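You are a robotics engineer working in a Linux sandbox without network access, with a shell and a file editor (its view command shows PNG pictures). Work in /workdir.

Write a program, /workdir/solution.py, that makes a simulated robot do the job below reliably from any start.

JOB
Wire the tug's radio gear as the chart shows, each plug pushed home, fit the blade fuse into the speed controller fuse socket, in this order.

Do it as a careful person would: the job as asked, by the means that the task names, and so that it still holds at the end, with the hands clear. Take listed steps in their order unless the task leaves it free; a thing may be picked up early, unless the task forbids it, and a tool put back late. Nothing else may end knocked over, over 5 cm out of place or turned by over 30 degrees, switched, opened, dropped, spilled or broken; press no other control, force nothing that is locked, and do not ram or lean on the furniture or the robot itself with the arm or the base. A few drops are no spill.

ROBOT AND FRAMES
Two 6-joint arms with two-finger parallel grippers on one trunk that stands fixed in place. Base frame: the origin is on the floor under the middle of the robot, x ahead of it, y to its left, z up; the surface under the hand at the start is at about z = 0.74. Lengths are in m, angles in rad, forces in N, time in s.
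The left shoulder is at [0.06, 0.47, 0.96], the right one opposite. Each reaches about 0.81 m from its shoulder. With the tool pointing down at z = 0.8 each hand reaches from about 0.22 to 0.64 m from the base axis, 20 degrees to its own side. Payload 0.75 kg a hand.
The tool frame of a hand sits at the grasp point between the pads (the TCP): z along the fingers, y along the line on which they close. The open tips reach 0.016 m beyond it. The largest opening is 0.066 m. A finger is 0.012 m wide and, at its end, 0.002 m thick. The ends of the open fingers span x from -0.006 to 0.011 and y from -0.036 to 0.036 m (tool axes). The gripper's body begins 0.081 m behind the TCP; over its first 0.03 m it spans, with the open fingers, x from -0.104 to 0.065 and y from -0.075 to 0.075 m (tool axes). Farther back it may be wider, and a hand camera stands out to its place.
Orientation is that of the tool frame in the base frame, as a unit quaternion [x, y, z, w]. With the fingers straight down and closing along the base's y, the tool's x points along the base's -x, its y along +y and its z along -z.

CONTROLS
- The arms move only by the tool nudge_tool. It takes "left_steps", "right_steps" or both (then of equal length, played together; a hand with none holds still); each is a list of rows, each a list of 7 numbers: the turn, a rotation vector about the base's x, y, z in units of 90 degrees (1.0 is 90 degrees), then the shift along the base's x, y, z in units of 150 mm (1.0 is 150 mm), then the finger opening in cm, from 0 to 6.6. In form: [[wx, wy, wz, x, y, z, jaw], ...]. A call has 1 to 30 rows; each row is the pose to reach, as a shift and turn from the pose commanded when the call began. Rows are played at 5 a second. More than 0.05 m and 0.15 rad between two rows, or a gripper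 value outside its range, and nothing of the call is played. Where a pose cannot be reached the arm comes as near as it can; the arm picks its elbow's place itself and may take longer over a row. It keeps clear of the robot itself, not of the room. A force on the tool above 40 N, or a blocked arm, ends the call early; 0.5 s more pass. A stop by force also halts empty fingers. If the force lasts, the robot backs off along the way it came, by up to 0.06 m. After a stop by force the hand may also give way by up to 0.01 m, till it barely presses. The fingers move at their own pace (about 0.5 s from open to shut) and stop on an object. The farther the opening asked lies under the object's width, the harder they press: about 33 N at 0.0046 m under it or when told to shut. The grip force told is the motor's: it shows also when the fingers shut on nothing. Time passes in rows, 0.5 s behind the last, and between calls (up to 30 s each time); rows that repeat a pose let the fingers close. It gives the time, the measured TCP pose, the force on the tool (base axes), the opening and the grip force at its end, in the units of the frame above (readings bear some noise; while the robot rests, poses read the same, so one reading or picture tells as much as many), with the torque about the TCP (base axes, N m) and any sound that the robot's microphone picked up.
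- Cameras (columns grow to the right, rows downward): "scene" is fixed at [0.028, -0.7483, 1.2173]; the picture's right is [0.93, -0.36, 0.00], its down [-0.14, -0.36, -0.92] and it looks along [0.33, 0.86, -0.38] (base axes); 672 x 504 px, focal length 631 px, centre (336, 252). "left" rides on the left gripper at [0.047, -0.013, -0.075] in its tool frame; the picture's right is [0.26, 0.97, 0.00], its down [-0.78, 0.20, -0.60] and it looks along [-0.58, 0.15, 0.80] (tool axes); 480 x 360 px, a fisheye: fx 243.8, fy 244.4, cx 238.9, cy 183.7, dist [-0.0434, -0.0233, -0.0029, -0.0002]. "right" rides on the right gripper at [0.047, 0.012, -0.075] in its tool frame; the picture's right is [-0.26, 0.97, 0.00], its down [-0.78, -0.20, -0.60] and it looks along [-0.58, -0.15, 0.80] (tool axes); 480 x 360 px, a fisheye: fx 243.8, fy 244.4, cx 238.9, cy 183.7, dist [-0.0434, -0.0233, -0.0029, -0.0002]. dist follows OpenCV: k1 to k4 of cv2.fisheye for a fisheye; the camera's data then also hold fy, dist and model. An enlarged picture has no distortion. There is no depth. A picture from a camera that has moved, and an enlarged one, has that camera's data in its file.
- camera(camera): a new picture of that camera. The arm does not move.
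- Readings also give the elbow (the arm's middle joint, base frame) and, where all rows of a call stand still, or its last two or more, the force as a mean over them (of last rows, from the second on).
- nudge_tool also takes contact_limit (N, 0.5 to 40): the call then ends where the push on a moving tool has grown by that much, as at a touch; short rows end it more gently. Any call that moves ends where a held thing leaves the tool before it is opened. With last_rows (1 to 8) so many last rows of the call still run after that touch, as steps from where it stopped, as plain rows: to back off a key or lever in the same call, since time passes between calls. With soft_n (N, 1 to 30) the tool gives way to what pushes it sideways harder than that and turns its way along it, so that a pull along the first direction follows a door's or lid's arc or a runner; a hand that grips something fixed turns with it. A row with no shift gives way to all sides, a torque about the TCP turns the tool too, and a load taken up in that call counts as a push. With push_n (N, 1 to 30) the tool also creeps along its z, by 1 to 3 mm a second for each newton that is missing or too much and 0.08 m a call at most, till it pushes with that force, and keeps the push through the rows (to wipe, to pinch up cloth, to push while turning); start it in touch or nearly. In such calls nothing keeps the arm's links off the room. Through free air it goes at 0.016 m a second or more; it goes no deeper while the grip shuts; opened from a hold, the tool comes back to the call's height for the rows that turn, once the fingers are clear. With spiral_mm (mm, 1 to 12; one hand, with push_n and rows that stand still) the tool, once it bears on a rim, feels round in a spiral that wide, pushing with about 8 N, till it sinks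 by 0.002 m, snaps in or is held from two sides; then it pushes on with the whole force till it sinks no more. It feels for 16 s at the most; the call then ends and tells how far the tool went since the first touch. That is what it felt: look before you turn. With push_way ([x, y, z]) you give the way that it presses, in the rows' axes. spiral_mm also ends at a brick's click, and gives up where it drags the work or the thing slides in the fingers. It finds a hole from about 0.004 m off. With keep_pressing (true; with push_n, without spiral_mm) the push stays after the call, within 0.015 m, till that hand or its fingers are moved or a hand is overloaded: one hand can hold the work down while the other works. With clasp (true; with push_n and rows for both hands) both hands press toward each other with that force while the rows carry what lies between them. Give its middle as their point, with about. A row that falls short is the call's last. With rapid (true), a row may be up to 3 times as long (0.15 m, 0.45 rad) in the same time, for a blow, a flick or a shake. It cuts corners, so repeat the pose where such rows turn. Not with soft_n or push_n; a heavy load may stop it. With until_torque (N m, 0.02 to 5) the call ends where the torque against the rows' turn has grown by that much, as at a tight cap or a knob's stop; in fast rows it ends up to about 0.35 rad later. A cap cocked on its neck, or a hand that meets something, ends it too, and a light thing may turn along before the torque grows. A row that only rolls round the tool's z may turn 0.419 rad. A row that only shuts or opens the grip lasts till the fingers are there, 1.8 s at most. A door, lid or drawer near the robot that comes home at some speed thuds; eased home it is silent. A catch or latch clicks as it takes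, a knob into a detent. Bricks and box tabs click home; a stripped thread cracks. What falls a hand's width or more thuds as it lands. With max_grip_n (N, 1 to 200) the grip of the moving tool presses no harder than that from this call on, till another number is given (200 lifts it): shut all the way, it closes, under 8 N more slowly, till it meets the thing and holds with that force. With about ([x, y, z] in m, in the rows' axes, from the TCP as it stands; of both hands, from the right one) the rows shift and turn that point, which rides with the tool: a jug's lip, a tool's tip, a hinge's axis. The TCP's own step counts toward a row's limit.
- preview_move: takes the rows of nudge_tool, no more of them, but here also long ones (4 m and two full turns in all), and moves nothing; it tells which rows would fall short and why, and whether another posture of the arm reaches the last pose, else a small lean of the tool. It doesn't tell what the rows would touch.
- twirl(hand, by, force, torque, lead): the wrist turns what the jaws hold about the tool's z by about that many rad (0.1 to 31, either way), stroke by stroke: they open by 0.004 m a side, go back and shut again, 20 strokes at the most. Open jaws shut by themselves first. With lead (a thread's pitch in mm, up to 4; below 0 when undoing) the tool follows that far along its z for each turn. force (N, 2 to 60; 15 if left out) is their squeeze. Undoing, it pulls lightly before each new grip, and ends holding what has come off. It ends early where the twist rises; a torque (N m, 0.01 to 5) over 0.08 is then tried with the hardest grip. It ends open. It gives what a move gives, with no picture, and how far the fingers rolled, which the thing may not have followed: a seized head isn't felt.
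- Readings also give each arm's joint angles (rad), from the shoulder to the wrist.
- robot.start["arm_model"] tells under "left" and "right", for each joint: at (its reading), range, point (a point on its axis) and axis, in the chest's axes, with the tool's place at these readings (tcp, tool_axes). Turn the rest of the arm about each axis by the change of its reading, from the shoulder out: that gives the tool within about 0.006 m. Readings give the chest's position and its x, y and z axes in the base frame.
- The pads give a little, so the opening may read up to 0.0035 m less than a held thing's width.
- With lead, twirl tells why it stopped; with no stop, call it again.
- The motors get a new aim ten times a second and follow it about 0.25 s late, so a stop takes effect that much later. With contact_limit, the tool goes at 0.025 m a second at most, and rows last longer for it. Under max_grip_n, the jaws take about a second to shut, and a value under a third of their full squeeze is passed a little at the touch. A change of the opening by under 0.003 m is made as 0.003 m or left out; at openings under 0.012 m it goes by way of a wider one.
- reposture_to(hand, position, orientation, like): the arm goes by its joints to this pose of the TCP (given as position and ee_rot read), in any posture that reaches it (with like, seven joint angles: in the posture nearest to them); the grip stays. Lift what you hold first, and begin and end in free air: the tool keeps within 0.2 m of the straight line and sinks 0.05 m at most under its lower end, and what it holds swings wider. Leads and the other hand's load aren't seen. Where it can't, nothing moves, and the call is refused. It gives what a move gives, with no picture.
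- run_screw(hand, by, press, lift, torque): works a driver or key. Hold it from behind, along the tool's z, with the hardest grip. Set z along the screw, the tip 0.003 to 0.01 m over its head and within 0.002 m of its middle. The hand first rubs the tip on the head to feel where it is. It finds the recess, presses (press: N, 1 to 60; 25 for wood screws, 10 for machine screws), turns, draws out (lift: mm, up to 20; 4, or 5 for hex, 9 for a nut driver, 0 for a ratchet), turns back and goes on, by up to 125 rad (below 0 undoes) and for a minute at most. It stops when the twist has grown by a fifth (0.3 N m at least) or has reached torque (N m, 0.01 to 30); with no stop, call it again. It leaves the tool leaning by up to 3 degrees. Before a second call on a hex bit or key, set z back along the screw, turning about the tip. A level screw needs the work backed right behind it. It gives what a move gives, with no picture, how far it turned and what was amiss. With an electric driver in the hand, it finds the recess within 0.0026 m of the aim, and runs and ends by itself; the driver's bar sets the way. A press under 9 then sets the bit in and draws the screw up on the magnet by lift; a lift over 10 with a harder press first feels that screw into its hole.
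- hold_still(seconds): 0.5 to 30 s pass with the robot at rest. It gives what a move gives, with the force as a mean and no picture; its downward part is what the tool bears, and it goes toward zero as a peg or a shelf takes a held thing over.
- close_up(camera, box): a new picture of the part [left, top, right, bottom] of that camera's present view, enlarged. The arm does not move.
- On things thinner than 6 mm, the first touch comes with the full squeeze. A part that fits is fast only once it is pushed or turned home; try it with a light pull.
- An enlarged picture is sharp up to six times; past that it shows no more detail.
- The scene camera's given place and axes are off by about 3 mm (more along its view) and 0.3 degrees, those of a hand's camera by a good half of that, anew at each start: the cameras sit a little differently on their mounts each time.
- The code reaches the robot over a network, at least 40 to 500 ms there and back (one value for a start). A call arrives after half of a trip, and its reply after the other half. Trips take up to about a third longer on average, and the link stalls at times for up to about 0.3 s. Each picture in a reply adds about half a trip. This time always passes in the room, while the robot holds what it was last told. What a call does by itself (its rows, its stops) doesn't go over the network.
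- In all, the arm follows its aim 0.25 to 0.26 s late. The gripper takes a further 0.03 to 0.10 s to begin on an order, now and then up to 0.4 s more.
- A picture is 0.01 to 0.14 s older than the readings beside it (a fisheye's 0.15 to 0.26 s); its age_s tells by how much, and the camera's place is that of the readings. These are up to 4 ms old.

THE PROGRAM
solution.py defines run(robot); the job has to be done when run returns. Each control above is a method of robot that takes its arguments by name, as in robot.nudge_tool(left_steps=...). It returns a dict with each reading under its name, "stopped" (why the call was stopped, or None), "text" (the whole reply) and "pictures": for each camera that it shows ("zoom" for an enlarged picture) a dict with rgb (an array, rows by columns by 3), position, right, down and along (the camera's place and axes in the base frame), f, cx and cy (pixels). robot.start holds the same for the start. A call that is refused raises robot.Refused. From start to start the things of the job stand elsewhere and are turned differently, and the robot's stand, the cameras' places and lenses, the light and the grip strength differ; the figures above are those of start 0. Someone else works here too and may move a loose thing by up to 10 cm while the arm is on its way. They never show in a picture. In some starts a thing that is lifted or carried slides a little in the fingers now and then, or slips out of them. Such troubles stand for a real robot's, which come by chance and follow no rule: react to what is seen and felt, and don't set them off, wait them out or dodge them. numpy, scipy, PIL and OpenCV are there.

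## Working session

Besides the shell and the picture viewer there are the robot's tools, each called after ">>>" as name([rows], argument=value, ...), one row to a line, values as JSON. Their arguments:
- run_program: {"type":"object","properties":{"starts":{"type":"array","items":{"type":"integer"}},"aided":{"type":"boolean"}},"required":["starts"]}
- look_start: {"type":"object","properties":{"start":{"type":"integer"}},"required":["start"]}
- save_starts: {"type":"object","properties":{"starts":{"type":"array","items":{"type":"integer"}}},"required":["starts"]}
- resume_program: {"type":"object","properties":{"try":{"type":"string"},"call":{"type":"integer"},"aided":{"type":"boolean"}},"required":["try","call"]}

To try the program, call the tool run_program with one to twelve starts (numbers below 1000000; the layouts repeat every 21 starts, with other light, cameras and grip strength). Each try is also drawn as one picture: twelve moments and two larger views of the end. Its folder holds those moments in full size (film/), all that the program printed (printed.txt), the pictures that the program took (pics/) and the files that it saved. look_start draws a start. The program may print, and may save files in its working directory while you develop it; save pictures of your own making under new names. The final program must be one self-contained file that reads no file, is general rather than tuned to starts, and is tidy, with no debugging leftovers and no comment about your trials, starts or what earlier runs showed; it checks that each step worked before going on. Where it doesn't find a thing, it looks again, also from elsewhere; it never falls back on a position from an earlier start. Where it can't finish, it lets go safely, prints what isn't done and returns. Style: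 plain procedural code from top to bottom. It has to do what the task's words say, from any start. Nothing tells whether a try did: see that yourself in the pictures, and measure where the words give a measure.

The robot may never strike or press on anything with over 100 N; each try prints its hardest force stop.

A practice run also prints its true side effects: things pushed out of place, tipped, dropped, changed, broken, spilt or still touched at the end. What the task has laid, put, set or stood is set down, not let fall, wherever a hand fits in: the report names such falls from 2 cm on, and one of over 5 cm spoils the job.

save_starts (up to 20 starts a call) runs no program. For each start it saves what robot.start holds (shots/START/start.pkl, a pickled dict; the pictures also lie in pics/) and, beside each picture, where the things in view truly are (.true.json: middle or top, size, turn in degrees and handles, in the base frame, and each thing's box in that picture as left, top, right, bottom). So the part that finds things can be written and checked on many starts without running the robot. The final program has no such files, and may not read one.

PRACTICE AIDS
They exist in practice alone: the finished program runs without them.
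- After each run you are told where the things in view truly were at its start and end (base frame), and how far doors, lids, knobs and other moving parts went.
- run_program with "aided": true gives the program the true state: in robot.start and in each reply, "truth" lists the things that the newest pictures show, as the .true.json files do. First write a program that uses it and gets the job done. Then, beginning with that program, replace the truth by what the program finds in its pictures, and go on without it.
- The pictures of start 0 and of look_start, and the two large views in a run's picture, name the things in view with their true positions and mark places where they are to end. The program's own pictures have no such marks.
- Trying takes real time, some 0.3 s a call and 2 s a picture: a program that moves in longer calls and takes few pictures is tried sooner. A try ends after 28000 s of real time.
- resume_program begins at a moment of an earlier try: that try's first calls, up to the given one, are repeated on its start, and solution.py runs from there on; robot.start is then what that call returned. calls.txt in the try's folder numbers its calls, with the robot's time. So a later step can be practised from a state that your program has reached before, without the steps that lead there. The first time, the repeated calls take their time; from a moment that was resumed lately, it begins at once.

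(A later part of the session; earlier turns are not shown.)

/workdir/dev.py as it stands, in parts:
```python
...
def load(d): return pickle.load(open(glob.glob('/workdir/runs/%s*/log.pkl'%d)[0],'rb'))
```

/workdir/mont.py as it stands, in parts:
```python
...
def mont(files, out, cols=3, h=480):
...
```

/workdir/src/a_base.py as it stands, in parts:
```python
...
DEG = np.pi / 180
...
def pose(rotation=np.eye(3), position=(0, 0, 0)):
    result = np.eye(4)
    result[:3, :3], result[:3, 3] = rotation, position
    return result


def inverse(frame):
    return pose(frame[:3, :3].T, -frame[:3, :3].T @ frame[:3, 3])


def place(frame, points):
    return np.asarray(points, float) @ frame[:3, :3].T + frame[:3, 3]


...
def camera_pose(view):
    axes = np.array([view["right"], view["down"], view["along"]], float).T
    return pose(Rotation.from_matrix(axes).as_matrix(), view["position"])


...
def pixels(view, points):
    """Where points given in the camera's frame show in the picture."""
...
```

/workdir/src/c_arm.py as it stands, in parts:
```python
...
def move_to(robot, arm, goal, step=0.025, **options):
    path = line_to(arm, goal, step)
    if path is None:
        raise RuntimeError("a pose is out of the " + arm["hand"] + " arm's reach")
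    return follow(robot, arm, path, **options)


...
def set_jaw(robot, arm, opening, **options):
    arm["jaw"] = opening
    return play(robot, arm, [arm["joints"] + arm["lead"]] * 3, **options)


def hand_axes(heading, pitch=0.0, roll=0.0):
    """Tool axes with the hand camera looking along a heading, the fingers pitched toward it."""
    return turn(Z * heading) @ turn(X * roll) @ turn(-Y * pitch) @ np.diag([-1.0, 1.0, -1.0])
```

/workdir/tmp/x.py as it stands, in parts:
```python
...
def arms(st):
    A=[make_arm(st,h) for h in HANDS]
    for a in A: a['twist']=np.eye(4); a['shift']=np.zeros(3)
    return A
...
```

```bash
cd /workdir; cat xcommon.py xlog.py xres.py x4.py dev.py mk py last mont.py
```

```text
def zoom_at(robot, cam, view, P, half):
    c=pixels(view,place(inverse(camera_pose(view)),P)); w=view['f']*half/np.linalg.norm(np.array(view['position'])-P)
    H,W=view['rgb'].shape[:2]; a=0.75 if cam=='scene' else 1
    return robot.close_up(camera=cam,box=[int(max(0,c[0]-w)),int(max(0,c[1]-a*w)),int(min(W,c[0]+w)),int(min(H,c[1]+a*w))])['pictures']['zoom']
WB=pose(position=[0.515,0,0.74])
def true_tool(arm): return shifted(inverse(WB)@arm['tool']@arm['twist'],arm['shift'])
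def read_tool(arm,T): return WB@shifted(T,-arm['shift'])@inverse(arm['twist'])
def calib(robot,arm,doubt=(4*DEG,0.008),box=[100,40,380,300]):
    v=robot.close_up(camera=arm['hand'],box=box)['pictures']['zoom']
    arm['mount']=inverse(arm['tool'])@camera_pose(v)
    C=true_tool(arm)@arm['mount']; c=search_board(v,C,doubt)
    if c is None: note('no board'); return
    c,ok=refine_board(v,C,doubt,c); T=c@inverse(arm['mount']); A=inverse(WB)@arm['tool']
    arm['twist']=pose(A[:3,:3].T@T[:3,:3]); arm['shift']=T[:3,3]-A[:3,3]
    note('calib',len(ok),turn_vector(arm['twist'])/DEG,arm['shift']/MM)
def arms(st):
    A=[make_arm(st,h) for h in HANDS]
    for a in A: a['twist']=np.eye(4); a['shift']=np.zeros(3)
    return A


import pickle, time, sys, traceback
LOG = []
class Rec:
    def __init__(s, robot):
        s._r = robot; s.start = robot.start; s.Refused = robot.Refused
        LOG.append(dict(robot.start, name='start', kw={}, n=0))
    def __getattr__(s, name):
        def call(**kw):
            r = getattr(s._r, name)(**kw)
            LOG.append(dict(r, name=name, kw=kw, n=len(LOG)))
            if 'left_position' in r:
                extra = [l for l in r['text'].split('\n') if not l.startswith(('stops so far', 'stopped in', 'left_', 'right_', 'time_s', 'chest', 'left joints', 'right joints'))]
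                if extra or r['stopped']: note('   <%d> %s %s' % (len(LOG) - 1, r['stopped'], extra))
            return r
        return call
NOTES = []
def note(*a):
    NOTES.append('[%d] ' % (len(LOG) - 1) + ' '.join(str(np.round(x, 4)) if isinstance(x, (np.ndarray, float)) else str(x) for x in a))
np.set_printoptions(precision=4, suppress=True, linewidth=200)
def run(robot):
    t = time.time()
    try:
        main(Rec(robot))
    except Exception:
        NOTES.append(traceback.format_exc()); print(traceback.format_exc()[-600:])
    NOTES.append('real %.0f s' % (time.time() - t))
    open('notes.txt', 'w').write('\n'.join(NOTES) + '\n')
    pickle.dump(LOG, open('log.pkl', 'wb'))
def fake_arm(st,hand):
    s=1 if hand=='left' else -1
    arm={"hand": hand, "side": -s, "shoulder": np.array([0.06,0.47*s,0.9601]), "limits": np.array([[-3.05433, 3.05433], [-1.81514, 1.22173], [0.03491, 3.10669], [-3.05433, 3.05433], [-1.8326, 2.19911], [-3.05433, 3.05433]]),
      "lengths": np.array([0.3058,0.3,0.1997]), "bend": np.arctan2(np.hypot(0.0608,0.0722),0.2909)-0.11764, "band": DEAD_BAND.copy(), "lead": np.zeros(6), "way": np.zeros(6), "jaw": 0.0}
    take_readings(arm,st); return arm
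def plug(robot,sc,P):
    r=robot.close_up(camera='scene',box=[346, 228, 414, 279])
    t=min([t for t in r['truth'] if t['name'].endswith('plug')],key=lambda t:np.linalg.norm(np.array(t['centre'])-P))
    return np.round((np.array(t['centre'])-P)/MM),t['tilt']
def jac(a,q):
    T=tool_for(a,q); J=np.zeros((6,6))
    for i in range(6):
        U=tool_for(a,q+1e-5*np.eye(6)[i]); J[:,i]=np.r_[U[:3,3]-T[:3,3],turn_vector(U@inverse(T))]/1e-5
    return J
def aim_at(robot,L,aims,**kw):
    a0=L['joints']+L['lead']; r=play(robot,L,aims,**kw); L['lead']=np.zeros(6) if r['stopped'] else aims[-1]-L['joints']; return r
def main(robot):
    st=robot.start; A=arms(st)
    for a in A:
        s=-a['side']
        move_to(robot,a,pose(hand_axes(0,6*DEG),[0.26,0.21*s,1.08]),step=0.045)
    for a in A:
        s=-a['side']; h=a['hand']
        robot.camera(camera=h)
        robot.close_up(camera=h,box=[70,20,250,200]); robot.close_up(camera=h,box=[230,20,410,200])
        move_to(robot,a,pose(hand_axes(0,10*DEG),[0.42,0.15*s,0.95]),step=0.045)
        robot.camera(camera=h); robot.close_up(camera=h,box=[110,30,370,260])
        move_to(robot,a,pose(hand_axes(0,6*DEG),[0.26,0.25*s,1.08]),step=0.045)
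import glob,pickle,time,sys
for f in sorted(glob.glob('/workdir/src/*.py')): exec(open(f).read())
from mont import mont
np.set_printoptions(precision=4,suppress=True,linewidth=200)
def tool_pose(e,h): return pose(Rotation.from_quat(e[h+'_ee_rot']).as_matrix(),e[h+'_position'])
def jac(a,q):
    T=tool_for(a,q); J=np.zeros((6,6))
    for i in range(6):
        U=tool_for(a,q+1e-5*np.eye(6)[i]); J[:,i]=np.r_[U[:3,3]-T[:3,3],turn_vector(U@inverse(T))]/1e-5
    return J
def load(d): return pickle.load(open(glob.glob('/workdir/runs/%s*/log.pkl'%d)[0],'rb'))
#!/bin/bash
cd /workdir; cat xcommon.py "$@" > tmp/x.py; ./build.sh tmp/x.py
#!/bin/bash
cd /workdir; PYTHONPATH=/workdir:$PYTHONPATH exec python3 "$@"
#!/bin/bash
cd /workdir; for d in $(ls -d runs/* | tail -${1:-1}); do echo $d; cat $d/notes.txt; done
import sys, cv2, numpy as np, os
def mont(files, out, cols=3, h=480):
    ims=[]
    for f in files:
        im=cv2.imread(f) if isinstance(f,str) else f
        s=h/im.shape[0]; im=cv2.resize(im,None,fx=s,fy=s,interpolation=cv2.INTER_AREA if s<1 else cv2.INTER_CUBIC)
        if isinstance(f,str): cv2.putText(im,os.path.basename(f)[:-4],(4,16),0,0.5,(0,255,255),1)
        ims.append(im)
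    rows=[np.hstack(ims[i:i+cols]) for i in range(0,len(ims),cols)]
    W=max(r.shape[1] for r in rows)
    cv2.imwrite(out,np.vstack([np.pad(r,((0,0),(0,W-r.shape[1]),(0,0))) for r in rows]))
if __name__=='__main__':
    mont(sys.argv[4:],sys.argv[1],int(sys.argv[2]),int(sys.argv[3]))
```

```bash
cd /workdir; ls runs/017_start1 runs/017_start1/pics; python3 mont.py tmp/m1.png 5 380 runs/017_start1/pics/*[!e].png 2>&1 | tail -2; ls runs/017_start1/pics/*.png
```

```text
runs/017_start1:
calls.txt
film
film.png
log.pkl
notes.txt
pics
printed.txt
solution.py

runs/017_start1/pics:
000_left.json
000_left.png
000_right.json
000_right.png
000_scene.json
000_scene.png
004_left.json
004_left.png
005_zoom.json
005_zoom.png
006_zoom.json
006_zoom.png
008_left.json
008_left.png
009_zoom.json
009_zoom.png
012_right.json
012_right.png
013_zoom.json
013_zoom.png
014_zoom.json
014_zoom.png
016_right.json
016_right.png
017_zoom.json
017_zoom.png
runs/017_start1/pics/000_left.png
runs/017_start1/pics/000_right.png
runs/017_start1/pics/000_scene.png
runs/017_start1/pics/004_left.png
runs/017_start1/pics/005_zoom.png
runs/017_start1/pics/006_zoom.png
runs/017_start1/pics/008_left.png
runs/017_start1/pics/009_zoom.png
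runs/017_start1/pics/012_right.png
runs/017_start1/pics/013_zoom.png
runs/017_start1/pics/014_zoom.png
runs/017_start1/pics/016_right.png
runs/017_start1/pics/017_zoom.png
```

```bash
cd /workdir; p=runs/017_start1/pics; python3 mont.py tmp/m1.png 3 480 $p/004_left.png $p/005_zoom.png $p/006_zoom.png $p/012_right.png $p/013_zoom.png $p/014_zoom.png; python3 mont.py tmp/m2.png 2 480 $p/008_left.png $p/009_zoom.png $p/016_right.png $p/017_zoom.png
```

```text
(no output)
```

View /workdir/tmp/m1.png

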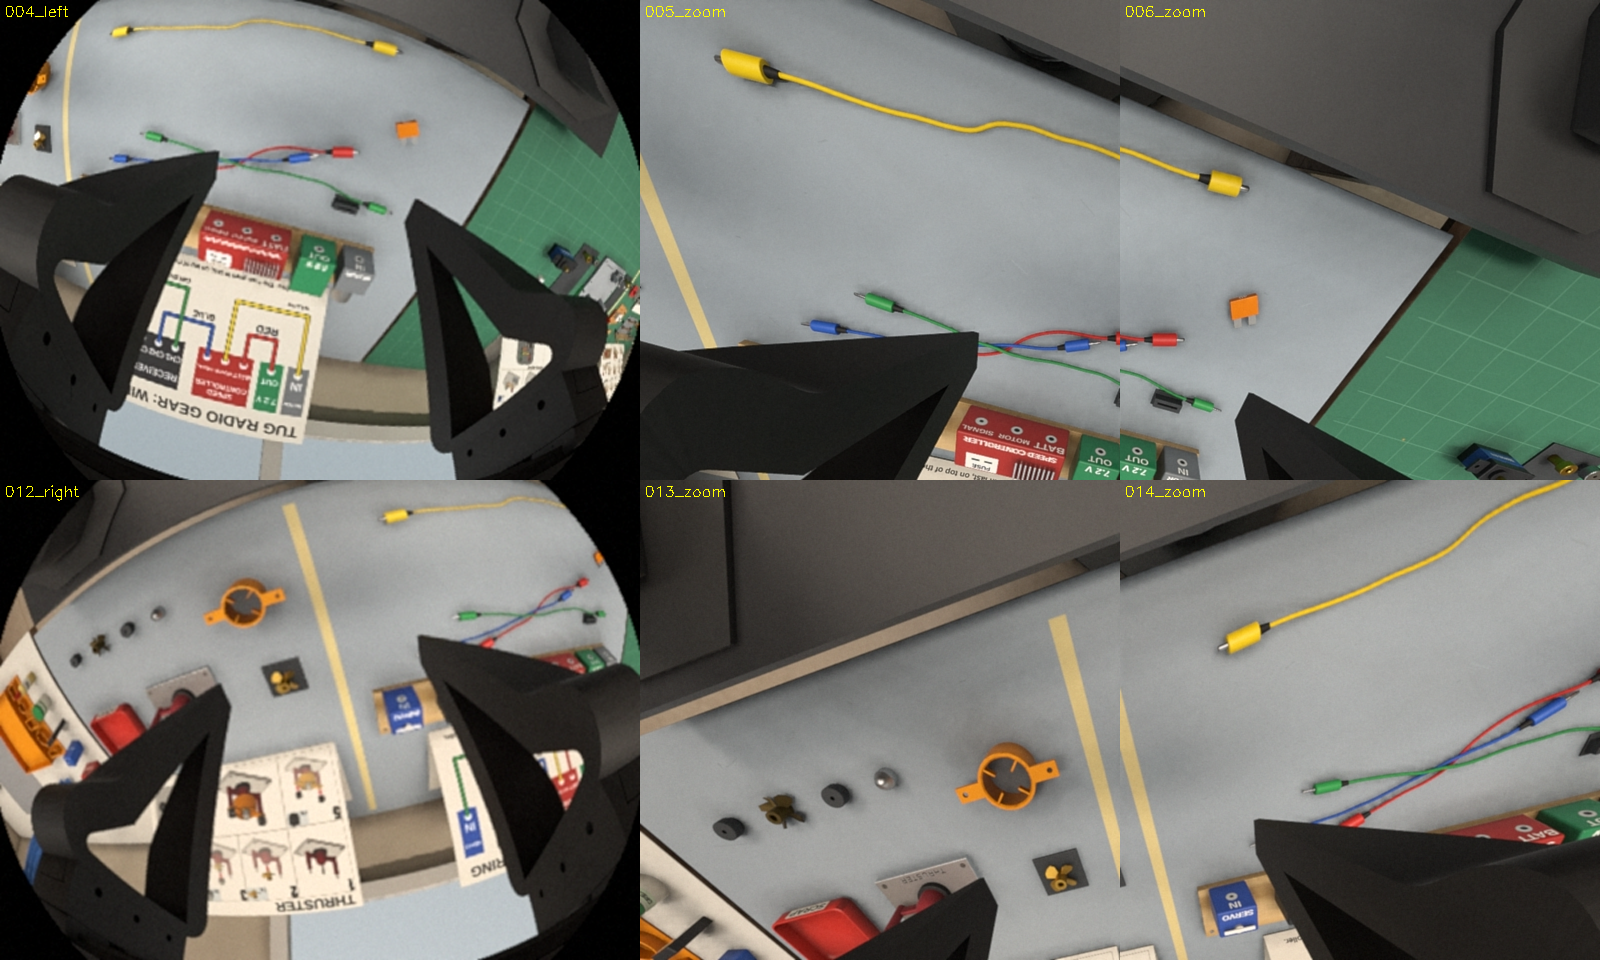

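View /workdir/tmp/m2.png

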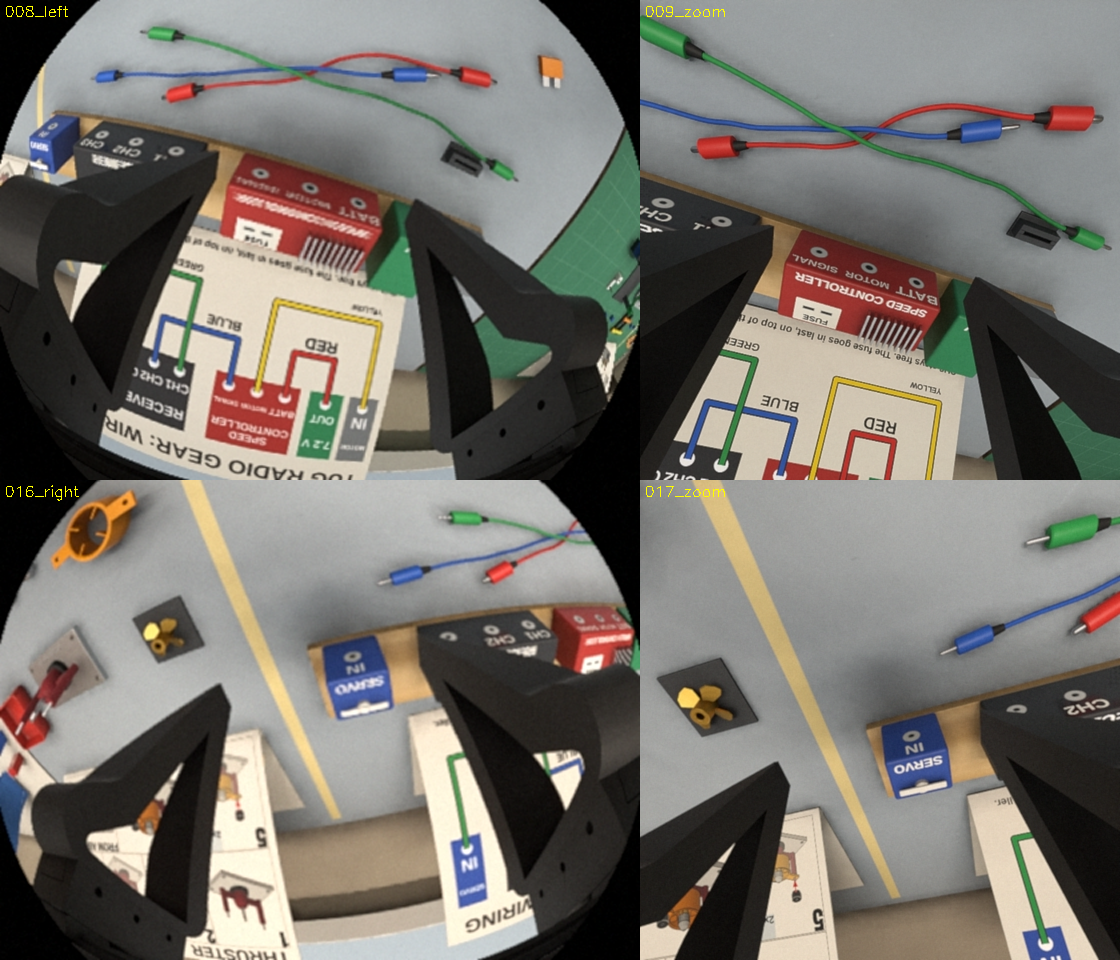

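```bash
cd /workdir; ls runs/007_start0/pics/*.png | xargs -n1 basename | tr '\n' ' '; cat runs/007_start0/calls.txt | cut -c1-110 | grep -n -i "close_up\|camera" | head -40; cat x3.py; cat build.sh
```

```text
000_left.png 000_right.png 000_scene.png 004_zoom.png 014_zoom.png 017_zoom.png 018_zoom.png 020_zoom.png 022_zoom.png 029_left.png 030_zoom.png 031_zoom.png 037_left.png 038_zoom.png 039_zoom.png 040_zoom.png 057_zoom.png 059_zoom.png 060_zoom.png 062_zoom.png 065_zoom.png 073_left.png 074_zoom.png 075_zoom.png 081_left.png 082_zoom.png 083_zoom.png 084_zoom.png 3:3 8.7 s close_up
11:11 24.1 s close_up
13:13 27.0 s close_up
14:14 27.3 s close_up
16:16 29.1 s close_up
18:18 31.6 s close_up
23:23 42.0 s camera
24:24 42.3 s close_up
25:25 42.5 s close_up
30:30 50.6 s camera
31:31 50.9 s close_up
32:32 51.2 s close_up
33:33 51.5 s close_up
45:45 77.6 s close_up
47:47 80.4 s close_up
48:48 80.7 s close_up
50:50 82.4 s close_up
52:52 85.0 s close_up
58:58 96.9 s camera
59:59 97.2 s close_up
60:60 97.4 s close_up
65:65 105.5 s camera
66:66 105.8 s close_up
67:67 106.0 s close_up
68:68 106.3 s close_up
def main(robot):
    st=robot.start; L=fake_arm(st,'left'); T0=L['tool'].copy(); rng=np.random.default_rng(0)
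    B=np.array([3.5,20,9,4,4,4])*1e-3
    plans={'A':[s*a for a,s in zip(np.linspace(1.5,0.6,10),[1,-1]*5) for _ in (0,1)],
           'B':[s*a for a,s in zip(np.linspace(2.4,0.6,16),[1,-1]*8)],
           'C':[s*a for a,s in zip(np.linspace(1.8,0.8,10),[1,-1]*5)],
           'D':[s*a for a,s in zip(np.linspace(1.45,0.85,6),[1,-1]*3) for _ in (0,1)]}
    for name,amps in plans.items():
        E=[]
        for k in range(9):
            T=shifted(T0,rng.uniform(-3,3,3)*MM); q=joints_for(L,T)
            r=play(robot,L,[q+B*a for a in amps]+[q,q])
            e=(L['tool']-T)[:3,3]/MM; E.append(e)
        E=np.array(E[1:]); note(name,'mean',E.mean(0),'rms',np.sqrt((E**2).mean(0)),'max',abs(E).max(0),r['left_ft_force'])
        p=L['tool'][:3,3].copy(); r=robot.hold_still(seconds=5); take_readings(L,r); note('creep',(L['tool'][:3,3]-p)/MM)
cd /workdir; cat src/*.py $1 xlog.py > solution.py; python3 -c "import solution"
```

```bash
cd /workdir; python3 mont.py tmp/m1.png 4 300 runs/017_start*/pics/004_left.png
```

```text
(no output)
```

View /workdir/tmp/m1.png

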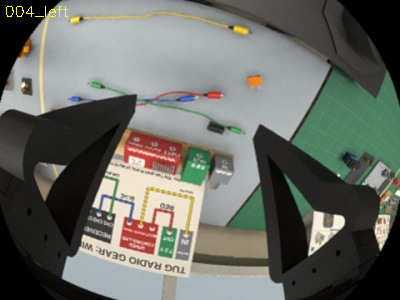

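```bash
cd /workdir; cat > t6.py <<'E'
from dev import *
ims=[]
for s in (1,4,5,7,8,11,12,18):
    L=pickle.load(open(f'runs/017_start{s}/log.pkl','rb'))
    v=[e['pictures']['left'] for e in L if e['name']=='camera' and 'left' in e['pictures']][0]
    ims.append(v['rgb'][:,:,::-1].copy())
mont(ims,'tmp/m1.png',4,330)
p='runs/007_start0/pics/'
mont([p+f for f in '020_zoom.png 022_zoom.png 030_zoom.png 039_zoom.png 062_zoom.png 065_zoom.png 074_zoom.png 083_zoom.png'.split()],'tmp/m2.png',4,400)
E
./py t6.py
```

```text
(no output)
```

View /workdir/tmp/m1.png

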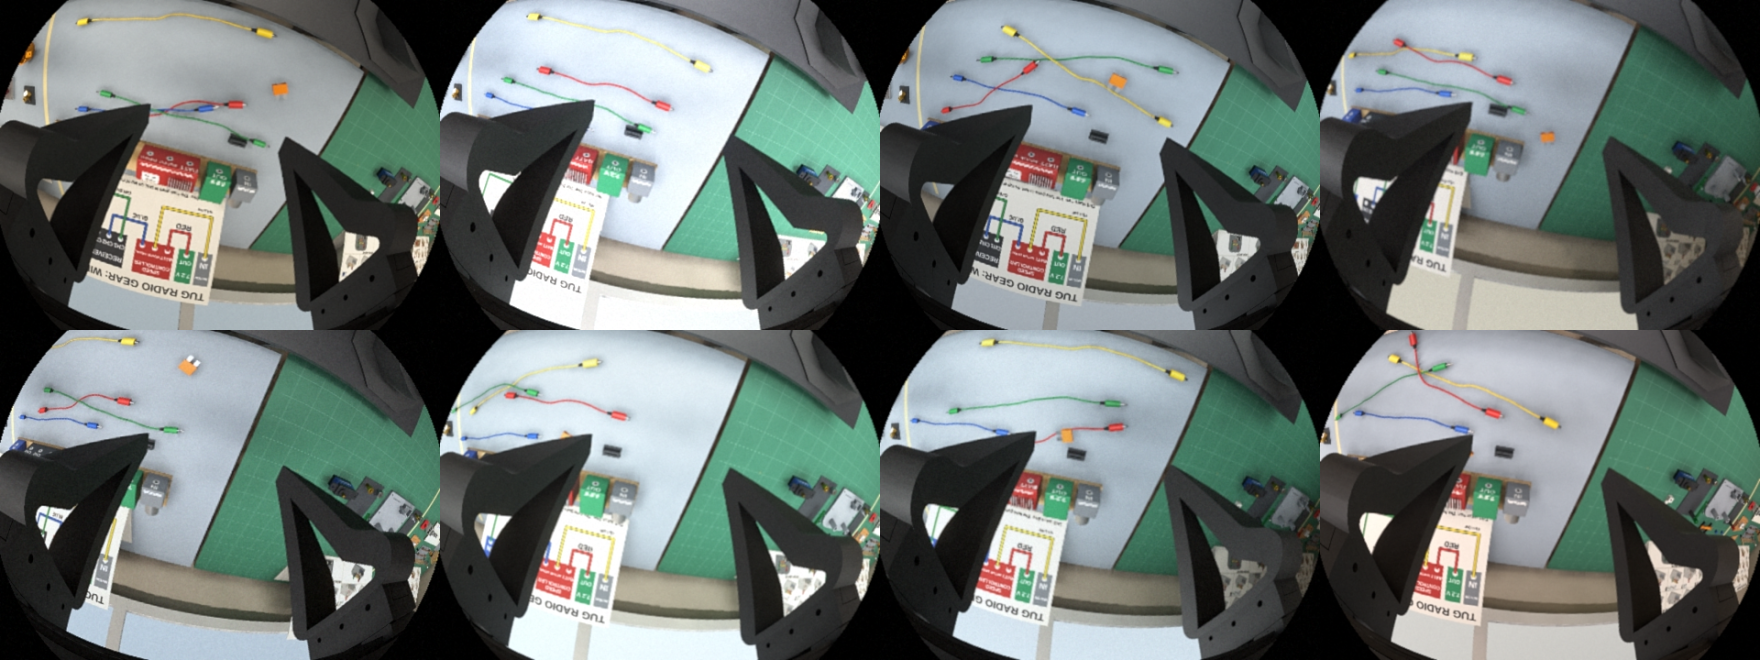

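View /workdir/tmp/m2.png

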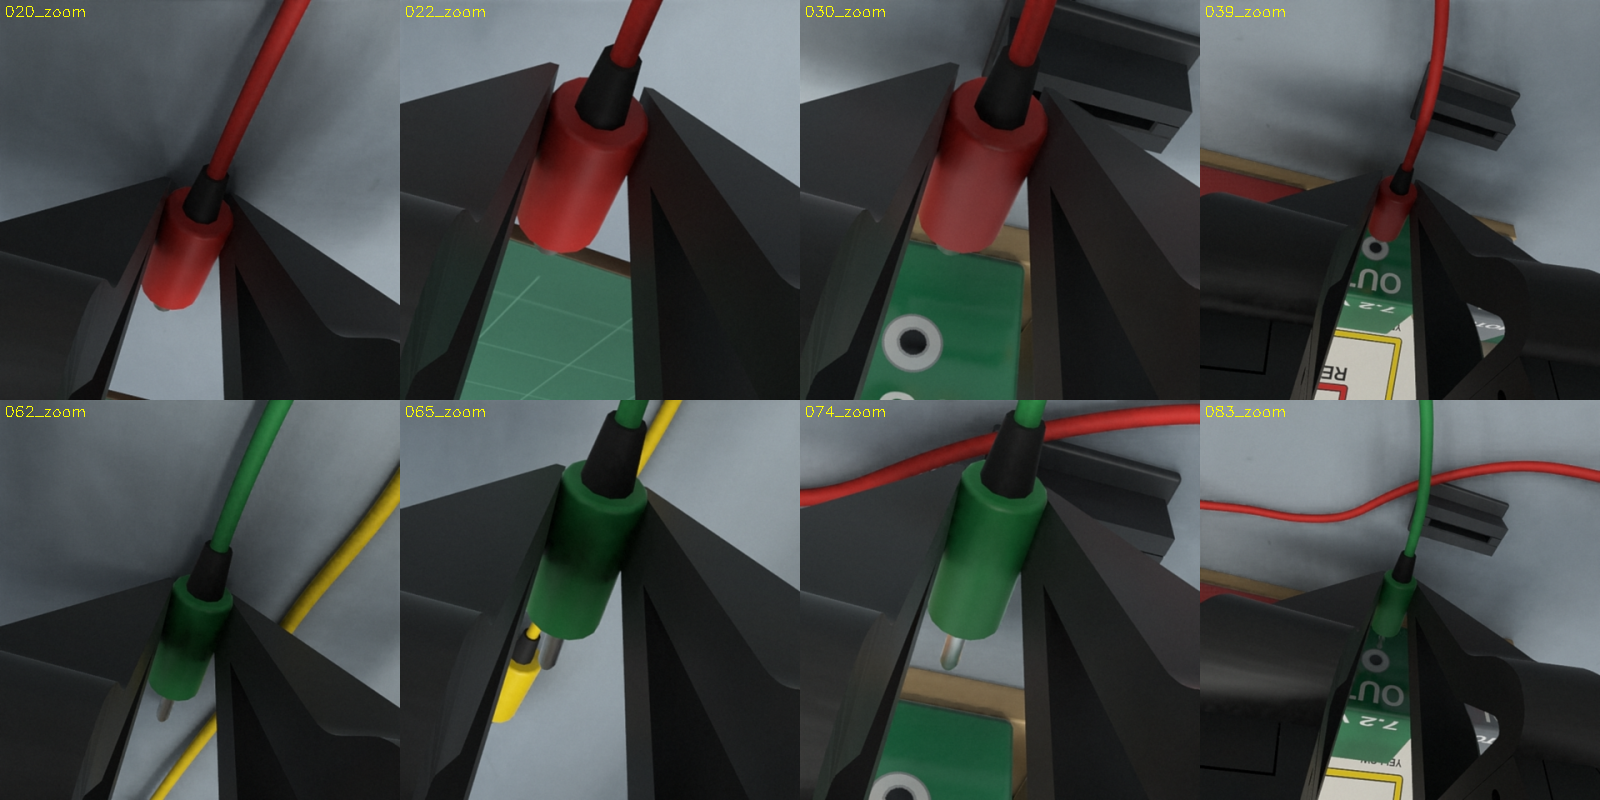

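```bash
cd /workdir; cat > x5.py <<'E'
def aim_zoom(robot,a,P,half):
    v=a['lens']; C=a['tool']@a['mount']; c=pixels(v,place(inverse(C),P)); w=v['f']*half
    c=np.clip(c,[w,w],[480-w,360-w])
    return robot.close_up(camera=a['hand'],box=[int(c[0]-w),int(c[1]-w),int(c[0]+w),int(c[1]+w)])['pictures']['zoom']
def main(robot):
    st=robot.start; A=arms(st)
    for a in A:
        a['lens']=st['pictures'][a['hand']]; a['mount']=inverse(a['tool'])@camera_pose(a['lens'])
        s=-a['side']
        move_to(robot,a,pose(hand_axes(0,32*DEG),[0.30,0.15*s,1.02]),step=0.045)
    for a in A:
        s=-a['side']; h=a['hand']
        robot.camera(camera=h)
        aim_zoom(robot,a,np.array([0.50,0.13*s,0.78]),0.5)
        move_to(robot,a,pose(hand_axes(0,-8*DEG),[0.34,0.15*s,0.95]),step=0.045)
        for o in (0.066,0.03,0.012):
            set_jaw(robot,a,o); set_jaw(robot,a,o)
            aim_zoom(robot,a,place(a['tool'],[0.004,0,0.010]),0.5 if o>0.05 else 0.3)
E
./mk x5.py
```

```text
(no output)
```

>>> run_program(starts=[1,4,8,11,13,20], aided=true)

```text
start 1: the program ran to its end; ended at 31 s after 26 calls; force stops 0; side effects: none; picture: runs/018_start1/film.png
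truly, at the start (base frame, m): red lead middle [0.418, 0.146, 0.743]; red plug middle [0.369, 0.267, 0.747], turned -160.0 degrees; red plug middle [0.472, 0.026, 0.747], turned 22.0 degrees; yellow lead middle [0.232, 0.087, 0.743]; yellow plug middle [0.214, 0.268, 0.747], turned -1.0 degrees; yellow plug middle [0.251, -0.094, 0.747], turned 2.0 degrees; blue lead middle [0.44, 0.073, 0.744]; blue plug middle [0.395, 0.216, 0.746], turned 26.0 degrees; blue plug middle [0.466, -0.073, 0.746], turned -172.0 degrees; green lead middle [0.428, 0.17, 0.745]; green plug middle [0.439, 0.348, 0.746], turned -3.0 degrees; green plug middle [0.415, -0.009, 0.746], turned 177.0 degrees; blade fuse middle [0.313, 0.34, 0.744], turned -58.0 degrees; propeller nozzle middle [0.315, -0.31, 0.758], turned -90.0 degrees; new propeller middle [0.455, -0.3, 0.757], turned -90.0 degrees
truly, at the end (base frame, m): red lead middle [0.418, 0.146, 0.743]; red plug middle [0.369, 0.267, 0.747], turned -160.0 degrees; red plug middle [0.472, 0.026, 0.747], turned 22.0 degrees; yellow lead middle [0.232, 0.087, 0.743]; yellow plug middle [0.214, 0.268, 0.747], turned -1.0 degrees; yellow plug middle [0.251, -0.094, 0.747], turned 2.0 degrees; blue lead middle [0.44, 0.073, 0.744]; blue plug middle [0.395, 0.216, 0.746], turned 26.0 degrees; blue plug middle [0.466, -0.073, 0.746], turned -172.0 degrees; green lead middle [0.428, 0.17, 0.745]; green plug middle [0.439, 0.348, 0.746], turned -3.0 degrees; green plug middle [0.415, -0.009, 0.746], turned 177.0 degrees; blade fuse middle [0.313, 0.34, 0.744], turned -58.0 degrees; speed controller fuse socket middle [0.555, 0.135, 0.802], turned 90.0 degrees; propeller nozzle middle [0.315, -0.31, 0.758], turned -90.0 degrees; new propeller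 middle [0.455, -0.3, 0.757], turned -90.0 degrees

start 4: the program ran to its end; ended at 30 s after 26 calls; force stops 0; side effects: none; picture: runs/018_start4/film.png
truly, at the start (base frame, m): red lead middle [0.364, 0.108, 0.743]; red plug middle [0.371, 0.24, 0.747], turned -6.0 degrees; red plug middle [0.357, -0.023, 0.747], turned -23.0 degrees; yellow lead middle [0.251, 0.1, 0.743]; yellow plug middle [0.267, 0.281, 0.747], turned -12.0 degrees; yellow plug middle [0.235, -0.081, 0.747], turned -9.0 degrees; blue lead middle [0.459, -0.06, 0.743]; blue plug middle [0.47, 0.088, 0.746], turned 176.0 degrees; blue plug middle [0.445, -0.209, 0.746], turned -5.0 degrees; green lead middle [0.413, 0.044, 0.743]; green plug middle [0.432, 0.222, 0.746], turned -7.0 degrees; green plug middle [0.395, -0.134, 0.746], turned 175.0 degrees; blade fuse middle [0.473, -0.015, 0.744], turned 65.0 degrees; propeller nozzle middle [0.315, -0.41, 0.758], turned -90.0 degrees; new propeller middle [0.455, -0.4, 0.757], turned -90.0 degrees
truly, at the end (base frame, m): red lead middle [0.364, 0.108, 0.743]; red plug middle [0.371, 0.24, 0.747], turned -6.0 degrees; red plug middle [0.357, -0.023, 0.747], turned -23.0 degrees; yellow lead middle [0.251, 0.1, 0.743]; yellow plug middle [0.267, 0.281, 0.747], turned -12.0 degrees; yellow plug middle [0.235, -0.081, 0.747], turned -9.0 degrees; blue lead middle [0.459, -0.06, 0.743]; blue plug middle [0.47, 0.088, 0.746], turned 176.0 degrees; blue plug middle [0.445, -0.209, 0.746], turned -5.0 degrees; green lead middle [0.413, 0.044, 0.743]; green plug middle [0.432, 0.222, 0.746], turned -7.0 degrees; green plug middle [0.395, -0.134, 0.746], turned 175.0 degrees; blade fuse middle [0.473, -0.015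, 0.744], turned 65.0 degrees; propeller nozzle middle [0.315, -0.41, 0.758], turned -90.0 degrees; new propeller middle [0.455, -0.4, 0.757], turned -90.0 degrees; wiring chart middle [0.745, -0.028, 0.873], turned -90.0 degrees

start 8: the program ran to its end; ended at 28 s after 26 calls; force stops 0; side effects: none; picture: runs/018_start8/film.png
truly, at the start (base frame, m): red lead middle [0.383, -0.09, 0.743]; red plug middle [0.363, 0.038, 0.747], turned -175.0 degrees; red plug middle [0.412, -0.217, 0.747], turned 7.0 degrees; yellow lead middle [0.23, -0.163, 0.743]; yellow plug middle [0.234, 0.018, 0.747], turned -8.0 degrees; yellow plug middle [0.226, -0.345, 0.747], turned -5.0 degrees; blue lead middle [0.438, -0.185, 0.743]; blue plug middle [0.434, -0.036, 0.746], turned -178.0 degrees; blue plug middle [0.44, -0.334, 0.746], turned 1.0 degrees; green lead middle [0.39, -0.026, 0.744]; green plug middle [0.403, 0.151, 0.746], turned -169.0 degrees; green plug middle [0.355, -0.202, 0.746], turned -7.0 degrees; blade fuse middle [0.263, 0.15, 0.744], turned 66.0 degrees; new propeller middle [0.455, -0.5, 0.757], turned -90.0 degrees; propeller nozzle middle [0.315, -0.51, 0.758], turned -90.0 degrees; wiring chart middle [0.731, -0.128, 0.873], turned -89.0 degrees
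truly, at the end (base frame, m): red lead middle [0.383, -0.09, 0.743]; red plug middle [0.363, 0.038, 0.747], turned -175.0 degrees; red plug middle [0.412, -0.217, 0.747], turned 7.0 degrees; yellow lead middle [0.23, -0.163, 0.743]; yellow plug middle [0.234, 0.018, 0.747], turned -8.0 degrees; yellow plug middle [0.226, -0.345, 0.747], turned -5.0 degrees; blue lead middle [0.438, -0.185, 0.743]; blue plug middle [0.434, -0.036, 0.746], turned -178.0 degrees; blue plug middle [0.44, -0.334, 0.746], turned 1.0 degrees; green lead middle [0.39, -0.026, 0.744]; green plug middle [0.403, 0.151, 0.746], turned -169.0 degrees; green plug middle [0.355, -0.202, 0.746], turned -7.0 degrees; blade fuse middle [0.263, 0.15, 0.744], turned 66.0 degrees; propeller nozzle middle [0.315, -0.51, 0.758], turned -90.0 degrees; wiring chart middle [0.731, -0.128, 0.873], turned -89.0 degrees; new propeller middle [0.455, -0.5, 0.757], turned -90.0 degrees

start 11: the program ran to its end; ended at 32 s after 26 calls; force stops 0; side effects: none; picture: runs/018_start11/film.png
truly, at the start (base frame, m): red lead middle [0.357, 0.02, 0.743]; red plug middle [0.365, 0.151, 0.747], turned -7.0 degrees; red plug middle [0.349, -0.112, 0.747], turned -20.0 degrees; yellow lead middle [0.319, -0.099, 0.743]; yellow plug middle [0.268, 0.076, 0.747], turned 15.0 degrees; yellow plug middle [0.39, -0.266, 0.747], turned -150.0 degrees; blue lead middle [0.467, -0.19, 0.743]; blue plug middle [0.447, -0.042, 0.746], turned -172.0 degrees; blue plug middle [0.485, -0.338, 0.746], turned 7.0 degrees; green lead middle [0.347, -0.221, 0.744]; green plug middle [0.341, -0.046, 0.747], turned -9.0 degrees; green plug middle [0.387, -0.394, 0.746], turned -165.0 degrees; blade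 fuse middle [0.444, 0.044, 0.744], turned -113.0 degrees; wiring chart middle [0.73, 0.01, 0.873], turned -92.0 degrees; propeller nozzle middle [0.315, -0.46, 0.758], turned -90.0 degrees; new propeller middle [0.455, -0.45, 0.757], turned -90.0 degrees
truly, at the end (base frame, m): red lead middle [0.357, 0.02, 0.743]; red plug middle [0.365, 0.151, 0.747], turned -7.0 degrees; red plug middle [0.349, -0.112, 0.747], turned -20.0 degrees; yellow lead middle [0.319, -0.099, 0.743]; yellow plug middle [0.268, 0.076, 0.747], turned 15.0 degrees; yellow plug middle [0.39, -0.266, 0.747], turned -150.0 degrees; blue lead middle [0.467, -0.19, 0.743]; blue plug middle [0.447, -0.042, 0.746], turned -172.0 degrees; blue plug middle [0.485, -0.338, 0.746], turned 7.0 degrees; green lead middle [0.347, -0.221, 0.744]; green plug middle [0.341, -0.046, 0.747], turned -9.0 degrees; green plug middle [0.387, -0.394, 0.746], turned -165.0 degrees; blade fuse middle [0.444, 0.044, 0.744], turned -113.0 degrees; propeller nozzle middle [0.315, -0.46, 0.758], turned -90.0 degrees; new propeller middle [0.455, -0.45, 0.757], turned -90.0 degrees; wiring chart middle [0.73, 0.01, 0.873], turned -92.0 degrees

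start 13: the program ran to its end; ended at 31 s after 26 calls; force stops 0; side effects: none; picture: runs/018_start13/film.png
truly, at the start (base frame, m): red lead middle [0.375, 0.05, 0.743]; red plug middle [0.375, 0.181, 0.747], turned -3.0 degrees; red plug middle [0.375, -0.082, 0.747], turned -20.0 degrees; yellow lead middle [0.235, -0.043, 0.743]; yellow plug middle [0.215, 0.138, 0.747], turned -1.0 degrees; yellow plug middle [0.256, -0.223, 0.747], turned 3.0 degrees; blue lead middle [0.47, -0.073, 0.743]; blue plug middle [0.475, 0.076, 0.746], turned 178.0 degrees; blue plug middle [0.464, -0.221, 0.746], turned -3.0 degrees; green lead middle [0.27, 0.046, 0.743]; green plug middle [0.243, 0.223, 0.746], turned 8.0 degrees; green plug middle [0.297, -0.131, 0.746], turned -171.0 degrees; blade fuse middle [0.4, 0.111, 0.744], turned -2.0 degrees; new propeller middle [0.455, -0.4, 0.757], turned -90.0 degrees; propeller nozzle middle [0.315, -0.41, 0.758], turned -90.0 degrees; wiring chart middle [0.731, 0.038, 0.873], turned -91.0 degrees
truly, at the end (base frame, m): red lead middle [0.375, 0.05, 0.743]; red plug middle [0.375, 0.181, 0.747], turned -3.0 degrees; red plug middle [0.375, -0.082, 0.747], turned -20.0 degrees; yellow lead middle [0.235, -0.043, 0.743]; yellow plug middle [0.215, 0.138, 0.747], turned -1.0 degrees; yellow plug middle [0.256, -0.223, 0.747], turned 3.0 degrees; blue lead middle [0.47, -0.073, 0.743]; blue plug middle [0.475, 0.076, 0.746], turned 178.0 degrees; blue plug middle [0.464, -0.221, 0.746], turned -3.0 degrees; green lead middle [0.27, 0.046, 0.743]; green plug middle [0.243, 0.223, 0.746], turned 8.0 degrees; green plug middle [0.297, -0.131, 0.746], turned -171.0 degrees; blade fuse middle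 [0.4, 0.111, 0.744], turned -2.0 degrees; propeller nozzle middle [0.315, -0.41, 0.758], turned -90.0 degrees; new propeller middle [0.455, -0.4, 0.757], turned -90.0 degrees; wiring chart middle [0.731, 0.038, 0.873], turned -91.0 degrees

start 20: the program ran to its end; ended at 32 s after 26 calls; force stops 0; side effects: none; picture: runs/018_start20/film.png
truly, at the start (base frame, m): red lead middle [0.367, -0.009, 0.743]; red plug middle [0.381, 0.122, 0.747], turned -9.0 degrees; red plug middle [0.353, -0.14, 0.747], turned -26.0 degrees; yellow lead middle [0.297, 0.161, 0.743]; yellow plug middle [0.35, 0.335, 0.747], turned -24.0 degrees; yellow plug middle [0.245, -0.013, 0.747], turned -20.0 degrees; blue lead middle [0.42, -0.027, 0.743]; blue plug middle [0.421, 0.122, 0.746], turned 180.0 degrees; blue plug middle [0.417, -0.176, 0.746], turned -1.0 degrees; green lead middle [0.29, 0.002, 0.743]; green plug middle [0.334, 0.175, 0.746], turned -15.0 degrees; green plug middle [0.247, -0.172, 0.746], turned 167.0 degrees; blade fuse middle [0.462, -0.094, 0.744], turned 68.0 degrees; propeller nozzle middle [0.315, -0.41, 0.758], turned -90.0 degrees; new propeller middle [0.455, -0.4, 0.757], turned -90.0 degrees
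truly, at the end (base frame, m): red lead middle [0.367, -0.009, 0.743]; red plug middle [0.381, 0.122, 0.747], turned -9.0 degrees; red plug middle [0.353, -0.14, 0.747], turned -26.0 degrees; yellow lead middle [0.297, 0.161, 0.743]; yellow plug middle [0.35, 0.335, 0.747], turned -24.0 degrees; yellow plug middle [0.245, -0.013, 0.747], turned -20.0 degrees; blue lead middle [0.42, -0.027, 0.743]; blue plug middle [0.421, 0.122, 0.746], turned 180.0 degrees; blue plug middle [0.417, -0.176, 0.746], turned -1.0 degrees; green lead middle [0.29, 0.002, 0.743]; green plug middle [0.334, 0.175, 0.746], turned -15.0 degrees; green plug middle [0.247, -0.172, 0.746], turned 167.0 degrees; blade fuse middle [0.462, -0.094, 0.744], turned 68.0 degrees; propeller nozzle middle [0.315, -0.41, 0.758], turned -90.0 degrees; new propeller middle [0.455, -0.4, 0.757], turned -90.0 degrees; wiring chart middle [0.761, -0.06, 0.873], turned -92.0 degrees
```

```bash
cd /workdir; cat >> dev.py <<'E'
def views(L):
    out=[]
    for e in L[1:]:
        for k,v in e.get('pictures',{}).items():
            out.append(dict(v,hand=e['kw'].get('camera'),n=e['n'],kind=k,truth=e.get('truth')))
    return out
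def bgr(v): return np.ascontiguousarray(v['rgb'][:,:,::-1])
def reading(L,n):
    while 'left_position' not in L[n]: n-=1
    return L[n]
E
cat > t6.py <<'E'
from dev import *
ims=[]
for s in ('4','8'):
    L=load('018_start'+s); V=views(L); print([(v['n'],v['kind'],round(v['f'])) for v in V])
    ims+= [bgr(v) for v in V[(0 if s=='4' else 5):][:5]]
mont(ims,'tmp/m1.png',5,360)
print(L[3].keys(), V[1].keys())
E
./py t6.py
```

```text
[(3, 'left', 244), (4, 'zoom', 293), (8, 'zoom', 342), (11, 'zoom', 711), (14, 'zoom', 711), (15, 'right', 244), (16, 'zoom', 293), (20, 'zoom', 334), (23, 'zoom', 703), (26, 'zoom', 703)]
[(3, 'left', 244), (4, 'zoom', 293), (8, 'zoom', 336), (11, 'zoom', 706), (14, 'zoom', 706), (15, 'right', 244), (16, 'zoom', 294), (20, 'zoom', 342), (23, 'zoom', 705), (26, 'zoom', 705)]
dict_keys(['stopped', 'text', 'taken', 'truth', 'pictures', 'name', 'kw', 'n']) dict_keys(['position', 'right', 'down', 'along', 'f', 'cx', 'cy', 'age_s', 'rgb', 'hand', 'n', 'kind', 'truth'])
```

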